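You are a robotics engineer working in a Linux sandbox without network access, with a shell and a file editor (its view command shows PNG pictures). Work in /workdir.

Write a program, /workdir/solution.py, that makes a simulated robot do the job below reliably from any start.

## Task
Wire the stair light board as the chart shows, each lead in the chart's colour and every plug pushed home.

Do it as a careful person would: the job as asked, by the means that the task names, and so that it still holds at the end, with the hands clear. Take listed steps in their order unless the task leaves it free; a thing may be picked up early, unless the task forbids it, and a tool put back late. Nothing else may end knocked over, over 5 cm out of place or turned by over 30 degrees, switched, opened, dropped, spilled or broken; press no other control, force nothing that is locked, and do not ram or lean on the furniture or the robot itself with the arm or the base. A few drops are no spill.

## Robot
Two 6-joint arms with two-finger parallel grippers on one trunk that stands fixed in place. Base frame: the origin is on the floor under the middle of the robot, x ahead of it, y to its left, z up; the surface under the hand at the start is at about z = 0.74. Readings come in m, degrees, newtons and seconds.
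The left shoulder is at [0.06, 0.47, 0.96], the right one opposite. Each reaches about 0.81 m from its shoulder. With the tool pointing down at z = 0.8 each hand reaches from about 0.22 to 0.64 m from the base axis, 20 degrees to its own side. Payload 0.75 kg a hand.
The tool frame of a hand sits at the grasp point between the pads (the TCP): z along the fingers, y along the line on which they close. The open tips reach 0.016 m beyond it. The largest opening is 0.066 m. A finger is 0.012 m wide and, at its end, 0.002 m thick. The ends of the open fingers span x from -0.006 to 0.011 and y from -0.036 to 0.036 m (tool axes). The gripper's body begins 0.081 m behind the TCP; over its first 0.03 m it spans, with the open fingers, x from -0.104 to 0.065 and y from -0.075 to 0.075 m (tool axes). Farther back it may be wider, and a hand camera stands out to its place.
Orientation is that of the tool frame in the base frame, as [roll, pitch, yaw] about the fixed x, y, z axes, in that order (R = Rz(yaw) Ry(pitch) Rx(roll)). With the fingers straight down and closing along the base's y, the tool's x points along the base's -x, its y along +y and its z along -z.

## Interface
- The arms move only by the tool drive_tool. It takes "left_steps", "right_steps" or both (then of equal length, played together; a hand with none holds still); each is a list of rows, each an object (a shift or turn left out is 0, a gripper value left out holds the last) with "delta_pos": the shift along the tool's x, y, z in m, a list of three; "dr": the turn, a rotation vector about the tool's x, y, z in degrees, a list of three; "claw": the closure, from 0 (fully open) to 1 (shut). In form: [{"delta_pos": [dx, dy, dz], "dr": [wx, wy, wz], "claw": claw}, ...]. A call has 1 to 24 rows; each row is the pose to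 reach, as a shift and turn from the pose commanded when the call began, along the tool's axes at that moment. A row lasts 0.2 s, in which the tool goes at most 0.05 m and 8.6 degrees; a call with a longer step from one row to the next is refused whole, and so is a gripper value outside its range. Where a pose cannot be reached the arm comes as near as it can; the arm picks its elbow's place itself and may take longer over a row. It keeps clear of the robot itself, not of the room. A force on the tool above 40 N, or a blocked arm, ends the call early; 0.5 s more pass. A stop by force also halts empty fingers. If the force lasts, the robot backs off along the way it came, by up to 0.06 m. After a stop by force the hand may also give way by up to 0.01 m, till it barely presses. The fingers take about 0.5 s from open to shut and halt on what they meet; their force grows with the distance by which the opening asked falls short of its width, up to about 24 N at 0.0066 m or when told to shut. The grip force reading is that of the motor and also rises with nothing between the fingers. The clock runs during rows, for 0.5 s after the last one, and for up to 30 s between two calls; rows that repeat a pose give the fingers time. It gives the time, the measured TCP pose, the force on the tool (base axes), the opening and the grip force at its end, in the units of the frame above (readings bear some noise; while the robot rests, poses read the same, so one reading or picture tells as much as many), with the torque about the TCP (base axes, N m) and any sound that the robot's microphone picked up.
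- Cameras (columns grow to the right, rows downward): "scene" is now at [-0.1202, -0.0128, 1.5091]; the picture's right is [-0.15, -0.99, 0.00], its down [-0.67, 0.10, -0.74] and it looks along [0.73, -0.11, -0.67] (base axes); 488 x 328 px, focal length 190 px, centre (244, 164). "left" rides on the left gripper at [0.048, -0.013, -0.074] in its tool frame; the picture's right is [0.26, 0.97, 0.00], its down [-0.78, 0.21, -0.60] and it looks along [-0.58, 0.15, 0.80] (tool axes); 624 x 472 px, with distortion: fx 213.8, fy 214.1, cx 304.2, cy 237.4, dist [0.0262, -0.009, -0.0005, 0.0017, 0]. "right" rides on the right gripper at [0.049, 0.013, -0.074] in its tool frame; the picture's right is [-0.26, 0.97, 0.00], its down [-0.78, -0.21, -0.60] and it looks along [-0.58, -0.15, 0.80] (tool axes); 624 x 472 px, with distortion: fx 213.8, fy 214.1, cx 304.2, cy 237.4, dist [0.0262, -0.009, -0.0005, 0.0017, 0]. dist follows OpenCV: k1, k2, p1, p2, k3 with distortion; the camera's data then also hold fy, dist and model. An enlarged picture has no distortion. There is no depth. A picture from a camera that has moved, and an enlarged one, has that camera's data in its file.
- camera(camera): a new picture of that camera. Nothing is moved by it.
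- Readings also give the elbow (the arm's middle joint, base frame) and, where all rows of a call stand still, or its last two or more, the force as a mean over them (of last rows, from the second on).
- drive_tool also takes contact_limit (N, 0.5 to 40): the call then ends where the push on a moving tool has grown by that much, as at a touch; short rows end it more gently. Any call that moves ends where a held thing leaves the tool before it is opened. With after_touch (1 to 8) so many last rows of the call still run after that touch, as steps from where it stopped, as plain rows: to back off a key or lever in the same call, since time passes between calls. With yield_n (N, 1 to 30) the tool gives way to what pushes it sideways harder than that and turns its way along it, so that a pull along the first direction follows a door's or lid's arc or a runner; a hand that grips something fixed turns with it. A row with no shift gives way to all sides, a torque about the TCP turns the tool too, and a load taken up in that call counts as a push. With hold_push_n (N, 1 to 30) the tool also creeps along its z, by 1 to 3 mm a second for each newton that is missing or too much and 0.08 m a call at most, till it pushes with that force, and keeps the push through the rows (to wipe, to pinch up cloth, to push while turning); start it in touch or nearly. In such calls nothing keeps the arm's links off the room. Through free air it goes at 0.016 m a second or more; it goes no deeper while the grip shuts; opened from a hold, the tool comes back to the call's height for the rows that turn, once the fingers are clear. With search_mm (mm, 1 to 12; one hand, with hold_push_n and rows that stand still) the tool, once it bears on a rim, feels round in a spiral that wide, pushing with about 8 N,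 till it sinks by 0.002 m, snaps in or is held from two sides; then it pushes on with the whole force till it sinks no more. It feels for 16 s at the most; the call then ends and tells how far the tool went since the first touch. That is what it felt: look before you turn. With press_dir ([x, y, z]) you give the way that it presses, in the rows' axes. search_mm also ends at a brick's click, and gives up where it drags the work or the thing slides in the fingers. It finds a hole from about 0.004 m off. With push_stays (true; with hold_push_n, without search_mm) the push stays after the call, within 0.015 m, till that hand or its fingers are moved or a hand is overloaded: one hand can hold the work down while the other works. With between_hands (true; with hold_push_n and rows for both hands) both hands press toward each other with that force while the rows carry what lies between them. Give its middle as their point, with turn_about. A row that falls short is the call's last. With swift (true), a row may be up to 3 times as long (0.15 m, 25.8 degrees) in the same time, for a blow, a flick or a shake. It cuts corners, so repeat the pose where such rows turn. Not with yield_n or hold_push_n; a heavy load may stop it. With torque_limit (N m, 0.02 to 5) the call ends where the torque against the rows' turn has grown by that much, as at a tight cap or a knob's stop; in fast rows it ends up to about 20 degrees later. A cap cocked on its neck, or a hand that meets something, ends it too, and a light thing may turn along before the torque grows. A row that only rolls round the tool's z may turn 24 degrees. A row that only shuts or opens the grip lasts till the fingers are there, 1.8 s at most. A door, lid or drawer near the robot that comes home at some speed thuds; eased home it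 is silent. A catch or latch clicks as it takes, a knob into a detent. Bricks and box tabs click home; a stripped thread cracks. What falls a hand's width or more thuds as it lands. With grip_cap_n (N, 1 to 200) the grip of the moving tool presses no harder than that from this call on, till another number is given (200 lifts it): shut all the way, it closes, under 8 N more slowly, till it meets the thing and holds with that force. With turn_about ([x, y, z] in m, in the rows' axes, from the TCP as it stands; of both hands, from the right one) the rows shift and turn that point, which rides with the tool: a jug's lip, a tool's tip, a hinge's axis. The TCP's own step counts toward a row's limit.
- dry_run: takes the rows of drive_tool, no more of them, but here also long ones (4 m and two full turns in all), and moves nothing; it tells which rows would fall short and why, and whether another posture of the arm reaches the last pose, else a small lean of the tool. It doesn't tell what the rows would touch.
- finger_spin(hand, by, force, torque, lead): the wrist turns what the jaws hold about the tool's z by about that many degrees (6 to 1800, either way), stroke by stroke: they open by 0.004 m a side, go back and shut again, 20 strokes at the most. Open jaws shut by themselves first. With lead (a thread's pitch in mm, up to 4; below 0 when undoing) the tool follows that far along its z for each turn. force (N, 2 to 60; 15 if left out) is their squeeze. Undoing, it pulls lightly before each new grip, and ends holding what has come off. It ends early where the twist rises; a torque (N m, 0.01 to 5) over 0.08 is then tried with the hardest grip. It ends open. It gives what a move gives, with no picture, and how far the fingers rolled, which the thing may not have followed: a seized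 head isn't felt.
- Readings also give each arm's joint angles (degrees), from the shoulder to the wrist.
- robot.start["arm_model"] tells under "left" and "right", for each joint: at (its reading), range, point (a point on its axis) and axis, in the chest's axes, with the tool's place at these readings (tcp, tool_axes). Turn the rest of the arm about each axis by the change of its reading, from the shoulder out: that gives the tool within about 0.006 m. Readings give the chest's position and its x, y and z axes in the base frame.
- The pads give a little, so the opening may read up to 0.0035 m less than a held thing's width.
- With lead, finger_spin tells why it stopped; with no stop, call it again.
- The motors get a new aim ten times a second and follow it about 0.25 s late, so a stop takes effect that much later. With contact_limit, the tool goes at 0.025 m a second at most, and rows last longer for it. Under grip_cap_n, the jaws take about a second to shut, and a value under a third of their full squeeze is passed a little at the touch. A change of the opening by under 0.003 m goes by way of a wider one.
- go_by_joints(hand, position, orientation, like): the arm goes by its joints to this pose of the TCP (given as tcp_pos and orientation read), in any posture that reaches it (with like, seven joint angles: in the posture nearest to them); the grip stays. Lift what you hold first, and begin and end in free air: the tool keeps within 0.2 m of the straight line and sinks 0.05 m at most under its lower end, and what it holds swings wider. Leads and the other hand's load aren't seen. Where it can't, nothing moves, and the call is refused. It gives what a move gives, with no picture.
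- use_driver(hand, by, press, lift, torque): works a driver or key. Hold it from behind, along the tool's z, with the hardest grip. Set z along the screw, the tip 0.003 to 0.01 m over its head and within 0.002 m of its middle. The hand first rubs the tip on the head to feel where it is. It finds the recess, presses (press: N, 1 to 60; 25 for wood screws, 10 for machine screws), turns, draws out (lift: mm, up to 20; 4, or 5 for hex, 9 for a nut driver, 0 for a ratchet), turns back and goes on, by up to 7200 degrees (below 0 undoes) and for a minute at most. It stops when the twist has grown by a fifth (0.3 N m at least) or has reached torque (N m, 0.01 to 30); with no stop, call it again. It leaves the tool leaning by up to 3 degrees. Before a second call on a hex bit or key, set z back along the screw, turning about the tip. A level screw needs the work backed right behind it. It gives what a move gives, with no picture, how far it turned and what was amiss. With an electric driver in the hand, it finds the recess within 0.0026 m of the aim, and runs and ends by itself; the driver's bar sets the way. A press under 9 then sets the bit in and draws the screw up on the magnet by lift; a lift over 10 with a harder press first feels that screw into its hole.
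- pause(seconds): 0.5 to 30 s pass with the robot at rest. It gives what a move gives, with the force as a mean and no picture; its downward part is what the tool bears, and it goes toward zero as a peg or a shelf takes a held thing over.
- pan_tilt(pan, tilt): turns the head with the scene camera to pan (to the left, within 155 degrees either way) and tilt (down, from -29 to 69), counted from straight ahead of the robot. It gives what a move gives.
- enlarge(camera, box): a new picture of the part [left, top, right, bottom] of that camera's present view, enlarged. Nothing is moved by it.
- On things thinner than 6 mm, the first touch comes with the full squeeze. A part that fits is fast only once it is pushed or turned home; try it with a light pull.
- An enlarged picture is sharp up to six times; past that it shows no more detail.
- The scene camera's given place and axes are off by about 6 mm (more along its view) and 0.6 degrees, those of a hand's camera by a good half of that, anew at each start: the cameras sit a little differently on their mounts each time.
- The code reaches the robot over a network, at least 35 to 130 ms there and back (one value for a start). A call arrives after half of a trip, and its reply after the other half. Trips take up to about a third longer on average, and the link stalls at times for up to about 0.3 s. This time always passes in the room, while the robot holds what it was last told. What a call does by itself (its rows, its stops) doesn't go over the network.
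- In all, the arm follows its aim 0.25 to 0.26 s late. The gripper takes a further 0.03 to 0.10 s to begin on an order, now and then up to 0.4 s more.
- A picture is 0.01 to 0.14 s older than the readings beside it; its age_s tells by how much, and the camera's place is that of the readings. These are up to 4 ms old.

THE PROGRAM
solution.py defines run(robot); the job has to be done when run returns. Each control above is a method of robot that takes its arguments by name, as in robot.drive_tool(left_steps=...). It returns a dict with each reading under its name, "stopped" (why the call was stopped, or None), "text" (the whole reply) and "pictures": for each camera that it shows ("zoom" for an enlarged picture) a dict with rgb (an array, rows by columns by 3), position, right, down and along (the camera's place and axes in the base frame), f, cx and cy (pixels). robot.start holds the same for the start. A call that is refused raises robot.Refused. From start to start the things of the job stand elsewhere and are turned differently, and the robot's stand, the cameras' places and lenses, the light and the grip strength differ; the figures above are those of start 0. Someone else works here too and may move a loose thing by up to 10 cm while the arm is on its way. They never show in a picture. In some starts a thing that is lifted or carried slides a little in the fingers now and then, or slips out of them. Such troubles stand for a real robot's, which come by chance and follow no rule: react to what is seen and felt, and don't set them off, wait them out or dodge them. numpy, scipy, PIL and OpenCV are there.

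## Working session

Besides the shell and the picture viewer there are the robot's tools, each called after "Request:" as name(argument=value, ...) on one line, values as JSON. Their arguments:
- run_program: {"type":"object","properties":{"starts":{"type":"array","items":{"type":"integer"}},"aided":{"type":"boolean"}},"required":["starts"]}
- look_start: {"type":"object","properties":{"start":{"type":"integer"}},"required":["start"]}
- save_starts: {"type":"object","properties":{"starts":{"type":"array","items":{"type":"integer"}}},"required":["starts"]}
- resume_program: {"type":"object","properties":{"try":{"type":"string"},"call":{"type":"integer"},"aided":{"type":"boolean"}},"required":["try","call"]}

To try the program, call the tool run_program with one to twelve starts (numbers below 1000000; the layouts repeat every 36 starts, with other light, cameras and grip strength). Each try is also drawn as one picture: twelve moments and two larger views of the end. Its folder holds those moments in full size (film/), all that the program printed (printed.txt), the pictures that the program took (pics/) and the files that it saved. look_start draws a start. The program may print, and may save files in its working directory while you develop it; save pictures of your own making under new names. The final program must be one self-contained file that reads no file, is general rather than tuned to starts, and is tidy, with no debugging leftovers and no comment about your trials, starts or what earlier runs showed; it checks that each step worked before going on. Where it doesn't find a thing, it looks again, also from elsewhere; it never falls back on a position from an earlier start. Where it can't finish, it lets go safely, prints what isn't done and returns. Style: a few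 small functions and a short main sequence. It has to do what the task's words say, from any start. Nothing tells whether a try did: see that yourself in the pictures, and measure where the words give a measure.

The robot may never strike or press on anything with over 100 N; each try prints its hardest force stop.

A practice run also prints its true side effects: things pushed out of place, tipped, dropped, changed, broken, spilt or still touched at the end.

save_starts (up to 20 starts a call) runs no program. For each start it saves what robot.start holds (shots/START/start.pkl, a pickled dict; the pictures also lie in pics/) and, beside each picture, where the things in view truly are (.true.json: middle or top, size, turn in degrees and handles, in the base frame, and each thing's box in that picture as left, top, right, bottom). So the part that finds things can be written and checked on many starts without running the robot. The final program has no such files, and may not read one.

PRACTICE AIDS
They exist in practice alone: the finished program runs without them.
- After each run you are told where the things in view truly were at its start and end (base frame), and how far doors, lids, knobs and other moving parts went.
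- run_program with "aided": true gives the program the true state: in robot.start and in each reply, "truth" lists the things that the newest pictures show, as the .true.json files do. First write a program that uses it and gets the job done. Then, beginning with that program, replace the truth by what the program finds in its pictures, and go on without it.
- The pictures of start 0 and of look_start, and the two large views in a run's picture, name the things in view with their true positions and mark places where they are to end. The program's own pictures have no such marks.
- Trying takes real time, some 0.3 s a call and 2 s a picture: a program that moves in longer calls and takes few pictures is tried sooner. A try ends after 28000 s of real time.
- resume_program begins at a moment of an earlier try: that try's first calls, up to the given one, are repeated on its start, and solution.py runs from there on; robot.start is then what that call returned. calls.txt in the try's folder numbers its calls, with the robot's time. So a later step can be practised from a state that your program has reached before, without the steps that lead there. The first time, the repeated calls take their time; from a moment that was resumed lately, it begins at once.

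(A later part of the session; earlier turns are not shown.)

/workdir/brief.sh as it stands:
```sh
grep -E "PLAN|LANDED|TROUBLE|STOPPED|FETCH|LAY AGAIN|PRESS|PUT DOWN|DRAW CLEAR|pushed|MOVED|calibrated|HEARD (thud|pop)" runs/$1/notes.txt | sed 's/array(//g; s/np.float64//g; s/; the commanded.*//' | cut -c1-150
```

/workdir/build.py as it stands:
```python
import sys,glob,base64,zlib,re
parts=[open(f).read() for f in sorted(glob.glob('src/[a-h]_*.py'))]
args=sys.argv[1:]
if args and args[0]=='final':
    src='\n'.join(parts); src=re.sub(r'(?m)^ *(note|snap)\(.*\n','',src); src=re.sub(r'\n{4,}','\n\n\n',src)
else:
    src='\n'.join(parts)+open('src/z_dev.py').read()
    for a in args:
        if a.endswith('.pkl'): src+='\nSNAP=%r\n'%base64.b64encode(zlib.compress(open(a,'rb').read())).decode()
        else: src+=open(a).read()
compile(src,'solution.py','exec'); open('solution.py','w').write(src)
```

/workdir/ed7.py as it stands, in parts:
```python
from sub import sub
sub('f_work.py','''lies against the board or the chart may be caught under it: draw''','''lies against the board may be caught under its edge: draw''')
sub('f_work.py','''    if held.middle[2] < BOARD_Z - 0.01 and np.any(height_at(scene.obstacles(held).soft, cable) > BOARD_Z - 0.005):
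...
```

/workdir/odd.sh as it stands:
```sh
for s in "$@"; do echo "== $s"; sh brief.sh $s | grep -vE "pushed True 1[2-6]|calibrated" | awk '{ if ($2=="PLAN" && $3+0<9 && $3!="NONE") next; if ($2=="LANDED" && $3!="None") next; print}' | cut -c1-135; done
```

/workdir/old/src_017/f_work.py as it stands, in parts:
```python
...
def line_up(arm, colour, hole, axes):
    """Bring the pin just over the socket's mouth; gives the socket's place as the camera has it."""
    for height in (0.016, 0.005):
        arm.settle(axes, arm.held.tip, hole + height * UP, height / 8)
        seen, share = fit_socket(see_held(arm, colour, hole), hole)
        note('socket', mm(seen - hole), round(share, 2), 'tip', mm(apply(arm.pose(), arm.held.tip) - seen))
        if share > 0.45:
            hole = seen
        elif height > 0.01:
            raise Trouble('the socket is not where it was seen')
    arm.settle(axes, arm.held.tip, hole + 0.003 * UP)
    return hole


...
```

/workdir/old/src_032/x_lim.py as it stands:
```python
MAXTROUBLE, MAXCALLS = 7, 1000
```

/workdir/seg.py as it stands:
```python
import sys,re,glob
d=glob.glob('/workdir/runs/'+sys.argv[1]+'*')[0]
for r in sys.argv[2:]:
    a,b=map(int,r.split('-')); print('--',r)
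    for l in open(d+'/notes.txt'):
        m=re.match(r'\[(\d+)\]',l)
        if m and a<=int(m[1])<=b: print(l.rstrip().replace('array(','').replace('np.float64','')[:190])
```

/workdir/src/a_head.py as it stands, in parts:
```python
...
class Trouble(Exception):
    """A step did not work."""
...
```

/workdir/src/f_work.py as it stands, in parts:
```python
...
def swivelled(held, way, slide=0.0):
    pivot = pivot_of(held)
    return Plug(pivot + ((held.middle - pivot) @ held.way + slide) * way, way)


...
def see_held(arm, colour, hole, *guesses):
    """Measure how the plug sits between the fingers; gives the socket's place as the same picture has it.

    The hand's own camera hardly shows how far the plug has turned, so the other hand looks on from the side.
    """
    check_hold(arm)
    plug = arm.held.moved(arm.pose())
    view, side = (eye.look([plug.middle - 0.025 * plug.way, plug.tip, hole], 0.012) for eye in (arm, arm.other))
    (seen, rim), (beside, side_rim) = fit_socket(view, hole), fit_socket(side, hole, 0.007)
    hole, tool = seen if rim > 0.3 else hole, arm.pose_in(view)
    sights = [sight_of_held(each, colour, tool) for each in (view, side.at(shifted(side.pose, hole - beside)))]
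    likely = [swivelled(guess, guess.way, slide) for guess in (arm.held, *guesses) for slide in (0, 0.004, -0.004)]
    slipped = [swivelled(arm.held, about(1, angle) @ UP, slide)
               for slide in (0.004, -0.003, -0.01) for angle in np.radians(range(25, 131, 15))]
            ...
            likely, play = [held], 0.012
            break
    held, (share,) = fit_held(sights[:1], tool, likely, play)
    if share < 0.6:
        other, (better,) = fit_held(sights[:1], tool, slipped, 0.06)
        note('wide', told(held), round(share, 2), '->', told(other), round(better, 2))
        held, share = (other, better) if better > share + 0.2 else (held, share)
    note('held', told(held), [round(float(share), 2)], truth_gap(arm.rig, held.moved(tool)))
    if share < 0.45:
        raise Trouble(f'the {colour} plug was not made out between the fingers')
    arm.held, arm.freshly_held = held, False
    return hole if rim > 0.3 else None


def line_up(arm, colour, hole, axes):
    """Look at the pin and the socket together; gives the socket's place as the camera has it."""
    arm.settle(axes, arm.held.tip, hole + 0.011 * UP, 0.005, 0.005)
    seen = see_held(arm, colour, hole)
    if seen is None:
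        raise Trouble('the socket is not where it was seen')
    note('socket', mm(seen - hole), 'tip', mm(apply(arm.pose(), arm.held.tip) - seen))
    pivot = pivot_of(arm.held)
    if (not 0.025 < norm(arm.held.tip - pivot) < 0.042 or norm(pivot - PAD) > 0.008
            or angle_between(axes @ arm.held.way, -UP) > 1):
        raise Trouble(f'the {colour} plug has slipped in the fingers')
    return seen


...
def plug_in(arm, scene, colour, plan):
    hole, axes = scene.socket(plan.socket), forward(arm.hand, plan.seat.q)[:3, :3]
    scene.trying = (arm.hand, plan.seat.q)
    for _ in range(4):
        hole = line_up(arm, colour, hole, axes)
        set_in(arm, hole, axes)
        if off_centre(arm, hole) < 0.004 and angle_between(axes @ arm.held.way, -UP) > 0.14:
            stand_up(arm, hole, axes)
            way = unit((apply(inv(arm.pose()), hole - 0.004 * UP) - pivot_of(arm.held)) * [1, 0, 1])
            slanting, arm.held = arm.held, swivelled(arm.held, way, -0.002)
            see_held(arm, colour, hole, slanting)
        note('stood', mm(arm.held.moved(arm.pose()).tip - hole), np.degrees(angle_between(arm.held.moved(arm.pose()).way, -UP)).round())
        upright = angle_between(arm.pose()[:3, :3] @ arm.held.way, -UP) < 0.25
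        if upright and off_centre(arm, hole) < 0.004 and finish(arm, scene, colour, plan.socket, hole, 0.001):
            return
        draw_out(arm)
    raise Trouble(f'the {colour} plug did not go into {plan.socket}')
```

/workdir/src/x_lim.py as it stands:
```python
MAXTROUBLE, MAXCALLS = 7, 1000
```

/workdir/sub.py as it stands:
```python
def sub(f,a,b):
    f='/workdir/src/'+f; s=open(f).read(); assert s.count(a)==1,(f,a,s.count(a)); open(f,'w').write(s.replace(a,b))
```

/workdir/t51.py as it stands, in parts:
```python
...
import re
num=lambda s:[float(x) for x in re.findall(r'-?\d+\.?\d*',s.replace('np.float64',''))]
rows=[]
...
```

Request:
run_program(starts=[68,56], aided=true)

```text
start 68: the program ran to its end; ended at 866 s after 567 calls; force stops 0; side effects: none; picture: runs/033_start68/film.png
truly, at the start (base frame, m): red lead middle [0.4, 0.318, 0.743]; red plug middle [0.321, 0.291, 0.746], turned -57.0 degrees; red plug middle [0.344, 0.256, 0.746], turned -57.0 degrees; red lead middle [0.579, -0.243, 0.743]; red plug middle [0.496, -0.257, 0.746], turned -65.0 degrees; red plug middle [0.514, -0.296, 0.746], turned -66.0 degrees; yellow lead middle [0.536, 0.403, 0.743]; yellow plug middle [0.453, 0.395, 0.746], turned -70.0 degrees; yellow plug middle [0.467, 0.356, 0.746], turned -70.0 degrees; yellow lead middle [0.374, -0.268, 0.744]; yellow plug middle [0.307, -0.219, 0.746], turned -111.0 degrees; yellow plug middle [0.29, -0.258, 0.746], turned -111.0 degrees; red lead middle [0.405, 0.41, 0.743]; red plug middle [0.324, 0.413, 0.746], turned -82.0 degrees; red plug middle [0.329, 0.371, 0.746], turned -82.0 degrees; blue lead middle [0.371, -0.296, 0.744]
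truly, at the end (base frame, m): red lead middle [0.351, 0.15, 0.852]; red plug middle [0.398, 0.154, 0.789], turned -116.0 degrees; red plug middle [0.331, 0.173, 0.789], turned 0.0 degrees; red lead middle [0.375, -0.094, 0.859]; red plug middle [0.331, -0.127, 0.788], turned -28.0 degrees; red plug middle [0.398, -0.107, 0.789], turned -64.0 degrees; yellow lead middle [0.455, 0.023, 0.833]; yellow plug middle [0.42, 0.082, 0.789], turned -138.0 degrees; yellow plug middle [0.42, -0.034, 0.789], turned -6.0 degrees; yellow lead middle [0.502, 0.023, 0.842]; yellow plug middle [0.468, 0.082, 0.789], turned -163.0 degrees; yellow plug middle [0.468, -0.034, 0.789], turned -51.0 degrees; red lead middle [0.294, 0.055, 0.846]; red plug middle [0.288, 0.046, 0.789], turned -179.0 degrees; red plug middle [0.288, 0.118, 0.789], turned -78.0 degrees; blue lead middle [0.255, -0.031, 0.822]
All the leads are plugged home.
0 troubles 567 calls 1778 s

start 56: the program ran to its end; ended at 1314 s after 877 calls; force stops 0; side effects: none; picture: runs/033_start56/film.png
truly, at the start (base frame, m): red lead middle [0.374, 0.296, 0.743]; red plug middle [0.29, 0.3, 0.746], turned -78.0 degrees; red plug middle [0.299, 0.259, 0.746], turned -78.0 degrees; red lead middle [0.356, -0.18, 0.743]; red plug middle [0.273, -0.195, 0.746], turned -65.0 degrees; red plug middle [0.291, -0.233, 0.746], turned -65.0 degrees; yellow lead middle [0.457, 0.351, 0.743]; yellow plug middle [0.379, 0.38, 0.746], turned -96.0 degrees; yellow plug middle [0.374, 0.339, 0.746], turned -96.0 degrees; yellow lead middle [0.532, -0.208, 0.743]; yellow plug middle [0.454, -0.178, 0.746], turned -96.0 degrees; yellow plug middle [0.45, -0.22, 0.746], turned -96.0 degrees;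 red lead middle [0.458, 0.43, 0.743]; red plug middle [0.389, 0.478, 0.746], turned -110.0 degrees; red plug middle [0.375, 0.438, 0.746], turned -110.0 degrees; blue lead middle [0.423, -0.383, 0.743]
truly, at the end (base frame, m): red lead middle [0.232, 0.094, 0.855]; red plug middle [0.239, 0.058, 0.789], turned 167.0 degrees; red plug middle [0.237, 0.13, 0.789], turned -61.0 degrees; red lead middle [0.326, -0.069, 0.847]; red plug middle [0.285, -0.113, 0.789], turned -9.0 degrees; red plug middle [0.351, -0.092, 0.789], turned -45.0 degrees; yellow lead middle [0.452, 0.041, 0.842]; yellow plug middle [0.418, 0.097, 0.789], turned -127.0 degrees; yellow plug middle [0.42, -0.019, 0.789], turned 6.0 degrees; yellow lead middle [0.401, 0.04, 0.848]; yellow plug middle [0.37, 0.096, 0.789], turned 174.0 degrees; yellow plug middle [0.372, -0.02, 0.789], turned -29.0 degrees; red lead middle [0.31, 0.151, 0.852]; red plug middle [0.279, 0.186, 0.789], turned 151.0 degrees; red plug middle [0.346, 0.168, 0.789], turned -147.0 degrees; blue lead middle [0.24, -0.029, 0.815]
blue lead: the blue plug was not made out between the fingers
blue lead: the blue plug was not made out between the fingers
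blue lead: the blue plug was not made out between the fingers
blue lead: the blue plug was not made out between the fingers
All the leads are plugged home.
4 troubles 877 calls 2817 s
```

```bash
cd /workdir; sh odd.sh 033_start56 033_start68; grep -n -B7 "not made out" runs/033_start56/notes.txt | sed 's/array(//g; s/np.float64//g' | cut -c1-170; cat t33.py
```

```text
== 033_start56
[137] PLAN 11.2 right [ 0.34  -0.409  0.746] th70 g0 (0.3) -> lamp N b35 sw45 (9.5) L[57. 21.]
[184] PLAN 14.3 right [ 0.323 -0.014  0.781] th80 g0 (0.1) -> supply N b35 sw30 (8.6)
[214] TROUBLE the blue plug was not made out between the fingers
[218] PUT DOWN 18.4 right [ 0.324 -0.09   0.781] th70 g0 (0.7)
[232] LAY AGAIN 11.4 right [ 0.235 -0.057  0.79 ] th30 g90 (1.9) -> lamp N b30 sw45 (9.4) L[57. 21.]
[248] HEARD pop
[284] LANDED None
[284] LAY AGAIN 11.4 right [ 0.235 -0.057  0.79 ] th30 g90 (1.9) -> lamp N b30 sw45 (9.4) L[57. 21.]
[300] HEARD pop
[329] PLAN 14.4 right [ 0.305 -0.012  0.781] th70 g0 (1.1) -> supply N b35 sw30 (8.6)
[360] TROUBLE the blue plug was not made out between the fingers
[363] PUT DOWN 18.2 right [ 0.324 -0.09   0.781] th70 g0 (0.7)
[376] PLAN 15.1 right [ 0.302 -0.041  0.781] th70 g0 (1.1) -> supply N b30 sw30 (8.9)
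[405] TROUBLE the blue plug was not made out between the fingers
[408] PUT DOWN 18.9 right [ 0.324 -0.09   0.781] th70 g0 (0.7)
[421] PLAN 16.3 right [ 0.286 -0.085  0.781] th60 g0 (1.9) -> supply N b35 sw45 (11.4)
[450] TROUBLE the blue plug was not made out between the fingers
[454] PUT DOWN 20.1 right [ 0.324 -0.025  0.781] th70 g0 (0.7)
[467] PLAN 19.2 right [ 0.294 -0.017  0.781] th90 g8 (0.9) -> supply N b50 sw60 (14.9)
[504] pushed False 10.5
[516] PRESS 15.6 left [0.234 0.016 0.79 ] th30 g90 (15.6)
[794] DRAW CLEAR
== 033_start68
85-[200] over [0.7 1.  1.5] [ 0.2 -1.  -0. ]
86-[201] set in [0.8 4.5 1.8] TRUE d[ -8. -20.   6.] z0.789 tilt 1/44
87-[202] set in [0.5 4.  1.6] TRUE d[ -8. -20.   6.] z0.789 tilt 1/44
88-[203] set in [-1.3  0.4 -1.7] TRUE d[-10. -24.   2.] z0.789 tilt 1/45
89-[212] vaulted -0.1
90-[214] wide [-5.   0.1  2.2] th 36 piv [-11.1  -1.2] 0.37 -> [-8.5 -1.1 18.3] th 126 piv [-13.5   0.2] 0.42
91-[214] held [-5.   0.1  2.2] th 36 piv [-11.1  -1.2] [0.37] TRUE d[ -5. -44.   6.] z0.789 tilt 1/2
92:[214] TROUBLE the blue plug was not made out between the fingers
--
168-[348] over [-0.3  0.9  1.2] [ 0.2 -1.  -0. ]
169-[349] set in [-0.1  1.3 -0.2] TRUE d[ -8. -26.   6.] z0.789 tilt 1/35
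170-[350] set in [-1.   1.4 -1.3] TRUE d[ -9. -26.   5.] z0.789 tilt 1/35
171-[351] set in [-1.1  1.4 -1.4] TRUE d[ -9. -26.   5.] z0.789 tilt 1/35
172-[358] vaulted 0.5
173-[360] wide [-3.3 -0.7  3.5] th 37 piv [-9.1 -0.3] 0.43 -> [-3.5 -0.9  3.9] th 39 piv [-9.  -0.5] 0.5
174-[360] held [-3.3 -0.7  3.5] th 37 piv [-9.1 -0.3] [0.43] TRUE d[ -5. -43.   6.] z0.789 tilt 1/3
175:[360] TROUBLE the blue plug was not made out between the fingers
--
189-[392] over [0.8 1.2 2.2] [ 0.2 -1.  -0. ]
190-[393] set in [ 0.2  1.  -0.5] TRUE d[ -8. -24.   5.] z0.789 tilt 1/40
191-[394] set in [-1.1  1.6 -2.1] TRUE d[ -9. -24.   4.] z0.789 tilt 1/39
192-[395] set in [-1.3  1.6 -2.7] TRUE d[ -9. -24.   3.] z0.789 tilt 1/40
193-[403] vaulted 2.5
194-[405] wide [-7.7  0.7  0.7] th 38 piv [-14.   -2.1] 0.1 -> [-2.3 -0.9  5.3] th 24 piv [-6.7 -2.3] 0.4
195-[405] held [-2.3 -0.9  5.3] th 24 piv [-6.7 -2.3] [0.4] TRUE d[ -5. -41.   7.] z0.789 tilt 1/6
196:[405] TROUBLE the blue plug was not made out between the fingers
--
211-[439] over [0.2 1.3 1.6] [ 0.4 -0.9 -0. ]
212-[440] set in [-1.4  1.2 -1.7] TRUE d[-11. -31.   8.] z0.789 tilt 1/25
213-[441] set in [-1.4  1.1 -1.7] TRUE d[-11. -31.   8.] z0.789 tilt 1/25
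214-[442] set in [-1.5  0.7 -2.1] TRUE d[-11. -31.   8.] z0.789 tilt 1/25
215-[448] vaulted 1.0
216-[450] wide [ 2.2 -0.  13.6] th 39 piv [ 2.2 -2.2] 0.43 -> [ 1.4 -0.6 14.6] th 50 piv [ 1.7 -3.9] 0.41
217-[450] held [ 2.2 -0.  13.6] th 39 piv [ 2.2 -2.2] [0.43] TRUE d[ -5. -44.   3.] z0.789 tilt 1/5
218:[450] TROUBLE the blue plug was not made out between the fingers
exec(open('dev.py').read())
ims=[]
for a in sys.argv[1:]:
    tag,ns=a.split(':'); d=glob.glob('runs/'+tag)[0]; V=loadviews(d)
    ims+=[label(v.rgb[:,:,::-1],tag[4:]+' %d'%v.n) for v in V if v.n in map(int,ns.split(','))]
sheet(ims,'v/a.png',3,600)
```

```bash
cd /workdir; python3 t33.py 033_start56:197,198,213,214,359,360,404,405,449; python3 seg.py 033_start56 190-214 340-360
```

```text
-- 190-214
[190] at grasp [-0.9 -0.2 -0.8]
[191] gripped 0.0108 [ 7.5  0.  13. ] th 80 piv [ 5.3 -1.6]
[196] held [ 5.5 -0.6 13.2] th 80 piv [ 3.5 -2.1] [0.66] TRUE d[ -8. -22.  15.] z0.789 tilt 1/45
[196] socket [-0.1 -0.1 -0.9] tip [-0.3  2.9 11.8]
[200] over [0.7 1.  1.5] [ 0.2 -1.  -0. ]
[201] set in [0.8 4.5 1.8] TRUE d[ -8. -20.   6.] z0.789 tilt 1/44
[202] set in [0.5 4.  1.6] TRUE d[ -8. -20.   6.] z0.789 tilt 1/44
[203] set in [-1.3  0.4 -1.7] TRUE d[-10. -24.   2.] z0.789 tilt 1/45
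[212] vaulted -0.1
[214] wide [-5.   0.1  2.2] th 36 piv [-11.1  -1.2] 0.37 -> [-8.5 -1.1 18.3] th 126 piv [-13.5   0.2] 0.42
[214] held [-5.   0.1  2.2] th 36 piv [-11.1  -1.2] [0.37] TRUE d[ -5. -44.   6.] z0.789 tilt 1/2
[214] TROUBLE the blue plug was not made out between the fingers
-- 340-360
[340] gripped 0.0106 [ 7.3 -0.  13.6] th 70 piv [ 5.6 -1.3]
[345] held [ 5.6 -0.5 12.8] th 71 piv [ 3.7 -1.1] [0.71] TRUE d[ -7. -30.  17.] z0.789 tilt 1/36
[345] socket [ 0.2 -0.1 -1. ] tip [-0.7 -1.8 11.1]
[348] over [-0.3  0.9  1.2] [ 0.2 -1.  -0. ]
[349] set in [-0.1  1.3 -0.2] TRUE d[ -8. -26.   6.] z0.789 tilt 1/35
[350] set in [-1.   1.4 -1.3] TRUE d[ -9. -26.   5.] z0.789 tilt 1/35
[351] set in [-1.1  1.4 -1.4] TRUE d[ -9. -26.   5.] z0.789 tilt 1/35
[358] vaulted 0.5
[360] wide [-3.3 -0.7  3.5] th 37 piv [-9.1 -0.3] 0.43 -> [-3.5 -0.9  3.9] th 39 piv [-9.  -0.5] 0.5
[360] held [-3.3 -0.7  3.5] th 37 piv [-9.1 -0.3] [0.43] TRUE d[ -5. -43.   6.] z0.789 tilt 1/3
[360] TROUBLE the blue plug was not made out between the fingers
```

View /workdir/v/a.png

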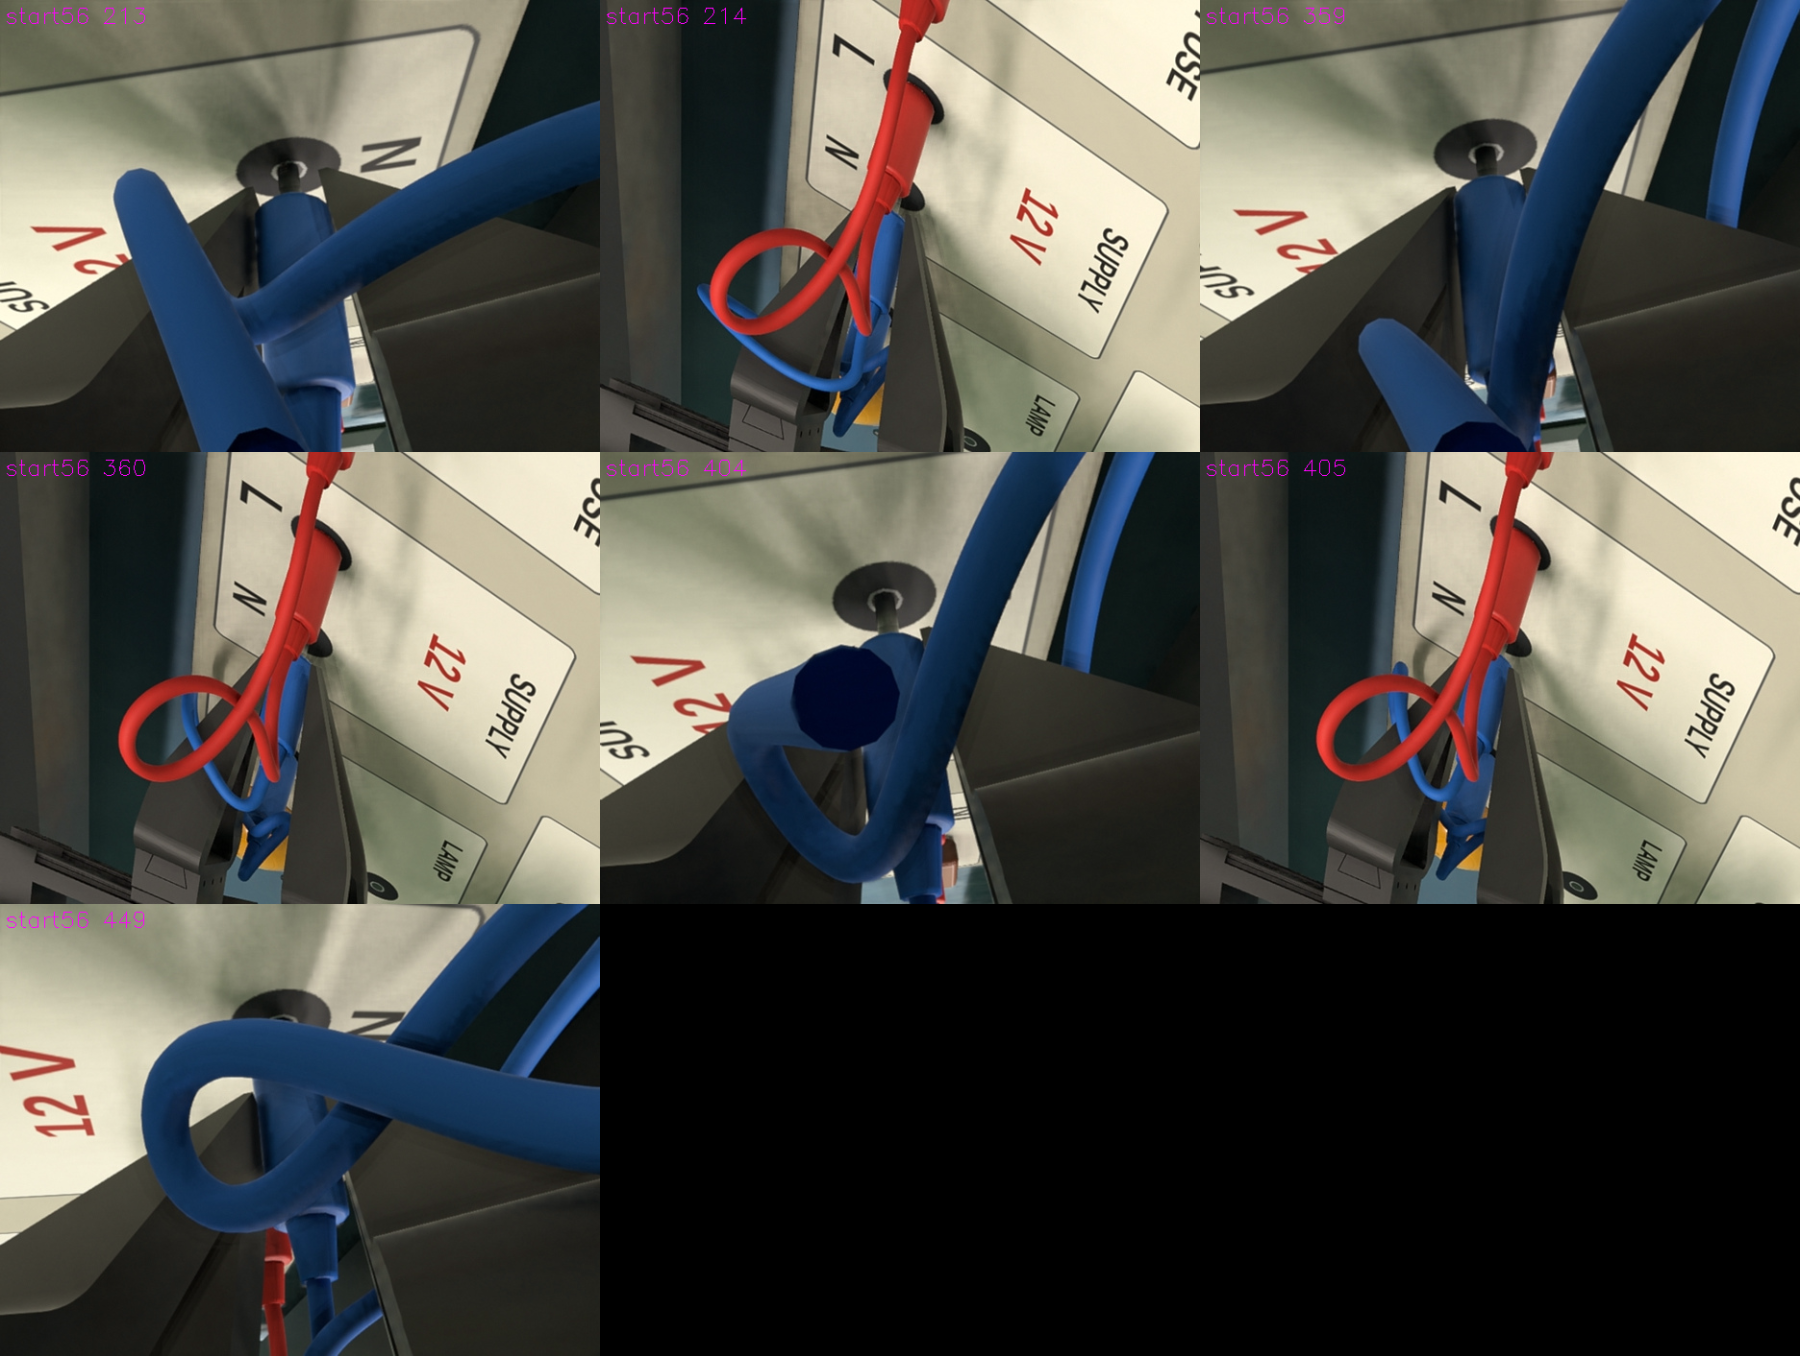

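```bash
cd /workdir; grep -A4 vaulted runs/033_start56/notes.txt | grep -E "held|side" | cut -c1-140; cat t53.py | head -40
```

```text
[78] side [-0.7  0.6  7.8] th 33 piv [-4.  -1.2] [0.88 0.86] 1.0 [-0.9 -2.7  0.7]
[78] held [-0.5  0.5  7.4] th 33 piv [-4.3 -0.8] [0.94] TRUE d[-6.  0. -0.] z0.799 tilt 2/2
[120] side [ 0.7  0.6 10.9] th 33 piv [-0.6 -1.7] [0.79 0.78] 0.77 [-1.5 -2.5  0.6]
[120] held [ 1.   0.5 10.1] th 32 piv [-1.1 -1. ] [0.82] TRUE d[-7.  1. -1.] z0.799 tilt 2/3
[165] held [-0.3 -0.9 10.8] th 33 piv [-1.3 -2.5] [0.83] TRUE d[  -3. -117.    5.] z0.789 tilt 0/2
[214] held [-5.   0.1  2.2] th 36 piv [-11.1  -1.2] [0.37] TRUE d[ -5. -44.   6.] z0.789 tilt 1/2
[360] held [-3.3 -0.7  3.5] th 37 piv [-9.1 -0.3] [0.43] TRUE d[ -5. -43.   6.] z0.789 tilt 1/3
[405] held [-2.3 -0.9  5.3] th 24 piv [-6.7 -2.3] [0.4] TRUE d[ -5. -41.   7.] z0.789 tilt 1/6
[450] held [ 2.2 -0.  13.6] th 39 piv [ 2.2 -2.2] [0.43] TRUE d[ -5. -44.   3.] z0.789 tilt 1/5
[494] held [-3.2 -1.5  7.1] th 49 piv [-6.6 -1.1] [0.67] TRUE d[ -4. -41.   6.] z0.789 tilt 1/3
[565] side [ 2.9  0.6 14.6] th 51 piv [ 2.9 -2.9] [0.89 0.72] 1.0 [0.7 2.5 0.7]
[565] held [ 2.6  0.7 15.5] th 51 piv [ 3.3 -3.8] [0.89] TRUE d[-5. -0.  1.] z0.795 tilt 1/2
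[606] side [ 0.8 -0.5  8.7] th 51 piv [-2.4  0.4] [0.87 0.61] 0.92 [-1.1  3.2  0.4]
[606] held [ 0.9 -0.5  8.6] th 51 piv [-2.4  0.4] [0.83] TRUE d[-6.  2. -2.] z0.795 tilt 4/4
[649] side [-2.3 -0.6  7.6] th 53 piv [-5.6 -0.6] [0.67 0.57] 0.95 [-0.4  2.4  0.4]
[649] side [-2.3 -0.6  7.6] th 53 piv [-5.6 -0.6] [0.83 0.57] 0.95 [-0.4  2.4  0.4]
[649] held [-2.3 -0.6  7.6] th 53 piv [-5.6 -0.6] [0.6] TRUE d[-6.  2. -2.] z0.799 tilt 2/2
[692] side [ 1.6  0.7 13.3] th 56 piv [ 0.8 -2.8] [0.84 0.66] 0.95 [-0.7  1.   0.8]
[692] held [ 1.6  0.7 13.3] th 55 piv [ 0.8 -2.8] [0.84] TRUE d[-7. -0.  2.] z0.796 tilt 1/1
[733] side [ 2.3  0.7 14.2] th 46 piv [ 2.4 -2.8] [0.79 0.66] 0.98 [-0.7  1.1  0.9]
[733] held [ 2.2  0.7 14.6] th 45 piv [ 2.7 -3.1] [0.9] TRUE d[-6.  1.  0.] z0.798 tilt 1/1
[816] side [ 1.7 -0.4 13.1] th 45 piv [ 1.2 -2.4] [0.75 0.69] 0.93 [-0.8  2.7  0.6]
[816] held [ 1.1 -0.7 14.9] th 44 piv [ 2.2 -4. ] [1.0] TRUE d[-4.  3. -2.] z0.795 tilt 6/5
[860] side [ 2.7 -0.4  8.7] th 40 piv [-1.2  1.3] [0.77 0.96] 0.95 [0.3 0.6 0.5]
[860] held [ 2.7 -0.7  8.8] th 40 piv [-1.2  1.2] [0.77] TRUE d[-5.  1. -1.] z0.796 tilt 2/5
exec(open('dev.py').read())
import re
ims=[]
for a in sys.argv[1:]:
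    tag,ns=a.split(':'); d,L,S,V=loadrun(tag); N=open(d+'/notes.txt').read()
    for n in map(int,ns.split(',')):
        st,sc=state(S,n); v=V[n]; h,T=tool_of(st,L,v)
        m=re.search(r'\[%d\] held \[(.*?)\] th (\S+)'%n,N); th=np.radians(float(m[2]))
        p=Plug(np.array(m[1].split(),float)/1000,np.array([np.sin(th),0,np.cos(th)])).moved(T)
        ims.append(label(draw(v,[p]),tag[4:]+' %d'%n))
sheet(ims,'v/a.png',3,620)
```

```bash
cd /workdir; python3 - <<'E'
from sub import sub
sub('f_work.py','''    """Measure how the plug sits between the fingers; gives the socket's place as the same picture has it.

    The hand's own camera hardly shows how far the plug has turned, so the other hand looks on from the side.
    """''','''    """Measure how the plug sits between the fingers; gives the socket's place as the same picture has it.

    The hand's own camera hardly shows how far the plug has turned, so the other hand looks on from the side.
    Where a cable hides the plug or the socket, it gives None.
    """''')
sub('f_work.py','''    if share < 0.45:
        raise Trouble(f'the {colour} plug was not made out between the fingers')
    arm.held, arm.freshly_held = held, False
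    return hole if rim > 0.3 else None
''','''    if share > 0.45:
        arm.held, arm.freshly_held = held, False
    return hole if share > 0.45 and rim > 0.3 else None
''')
sub('f_work.py',"raise Trouble('the socket is not where it was seen')","raise Trouble(f'the {colour} plug was not made out over its socket')")
sub('f_work.py',"swivelled(arm.held, way, -0.002)","swivelled(arm.held, way, -0.004)")
E
python3 build.py src/x_lim.py
```

```text
(no output)
```

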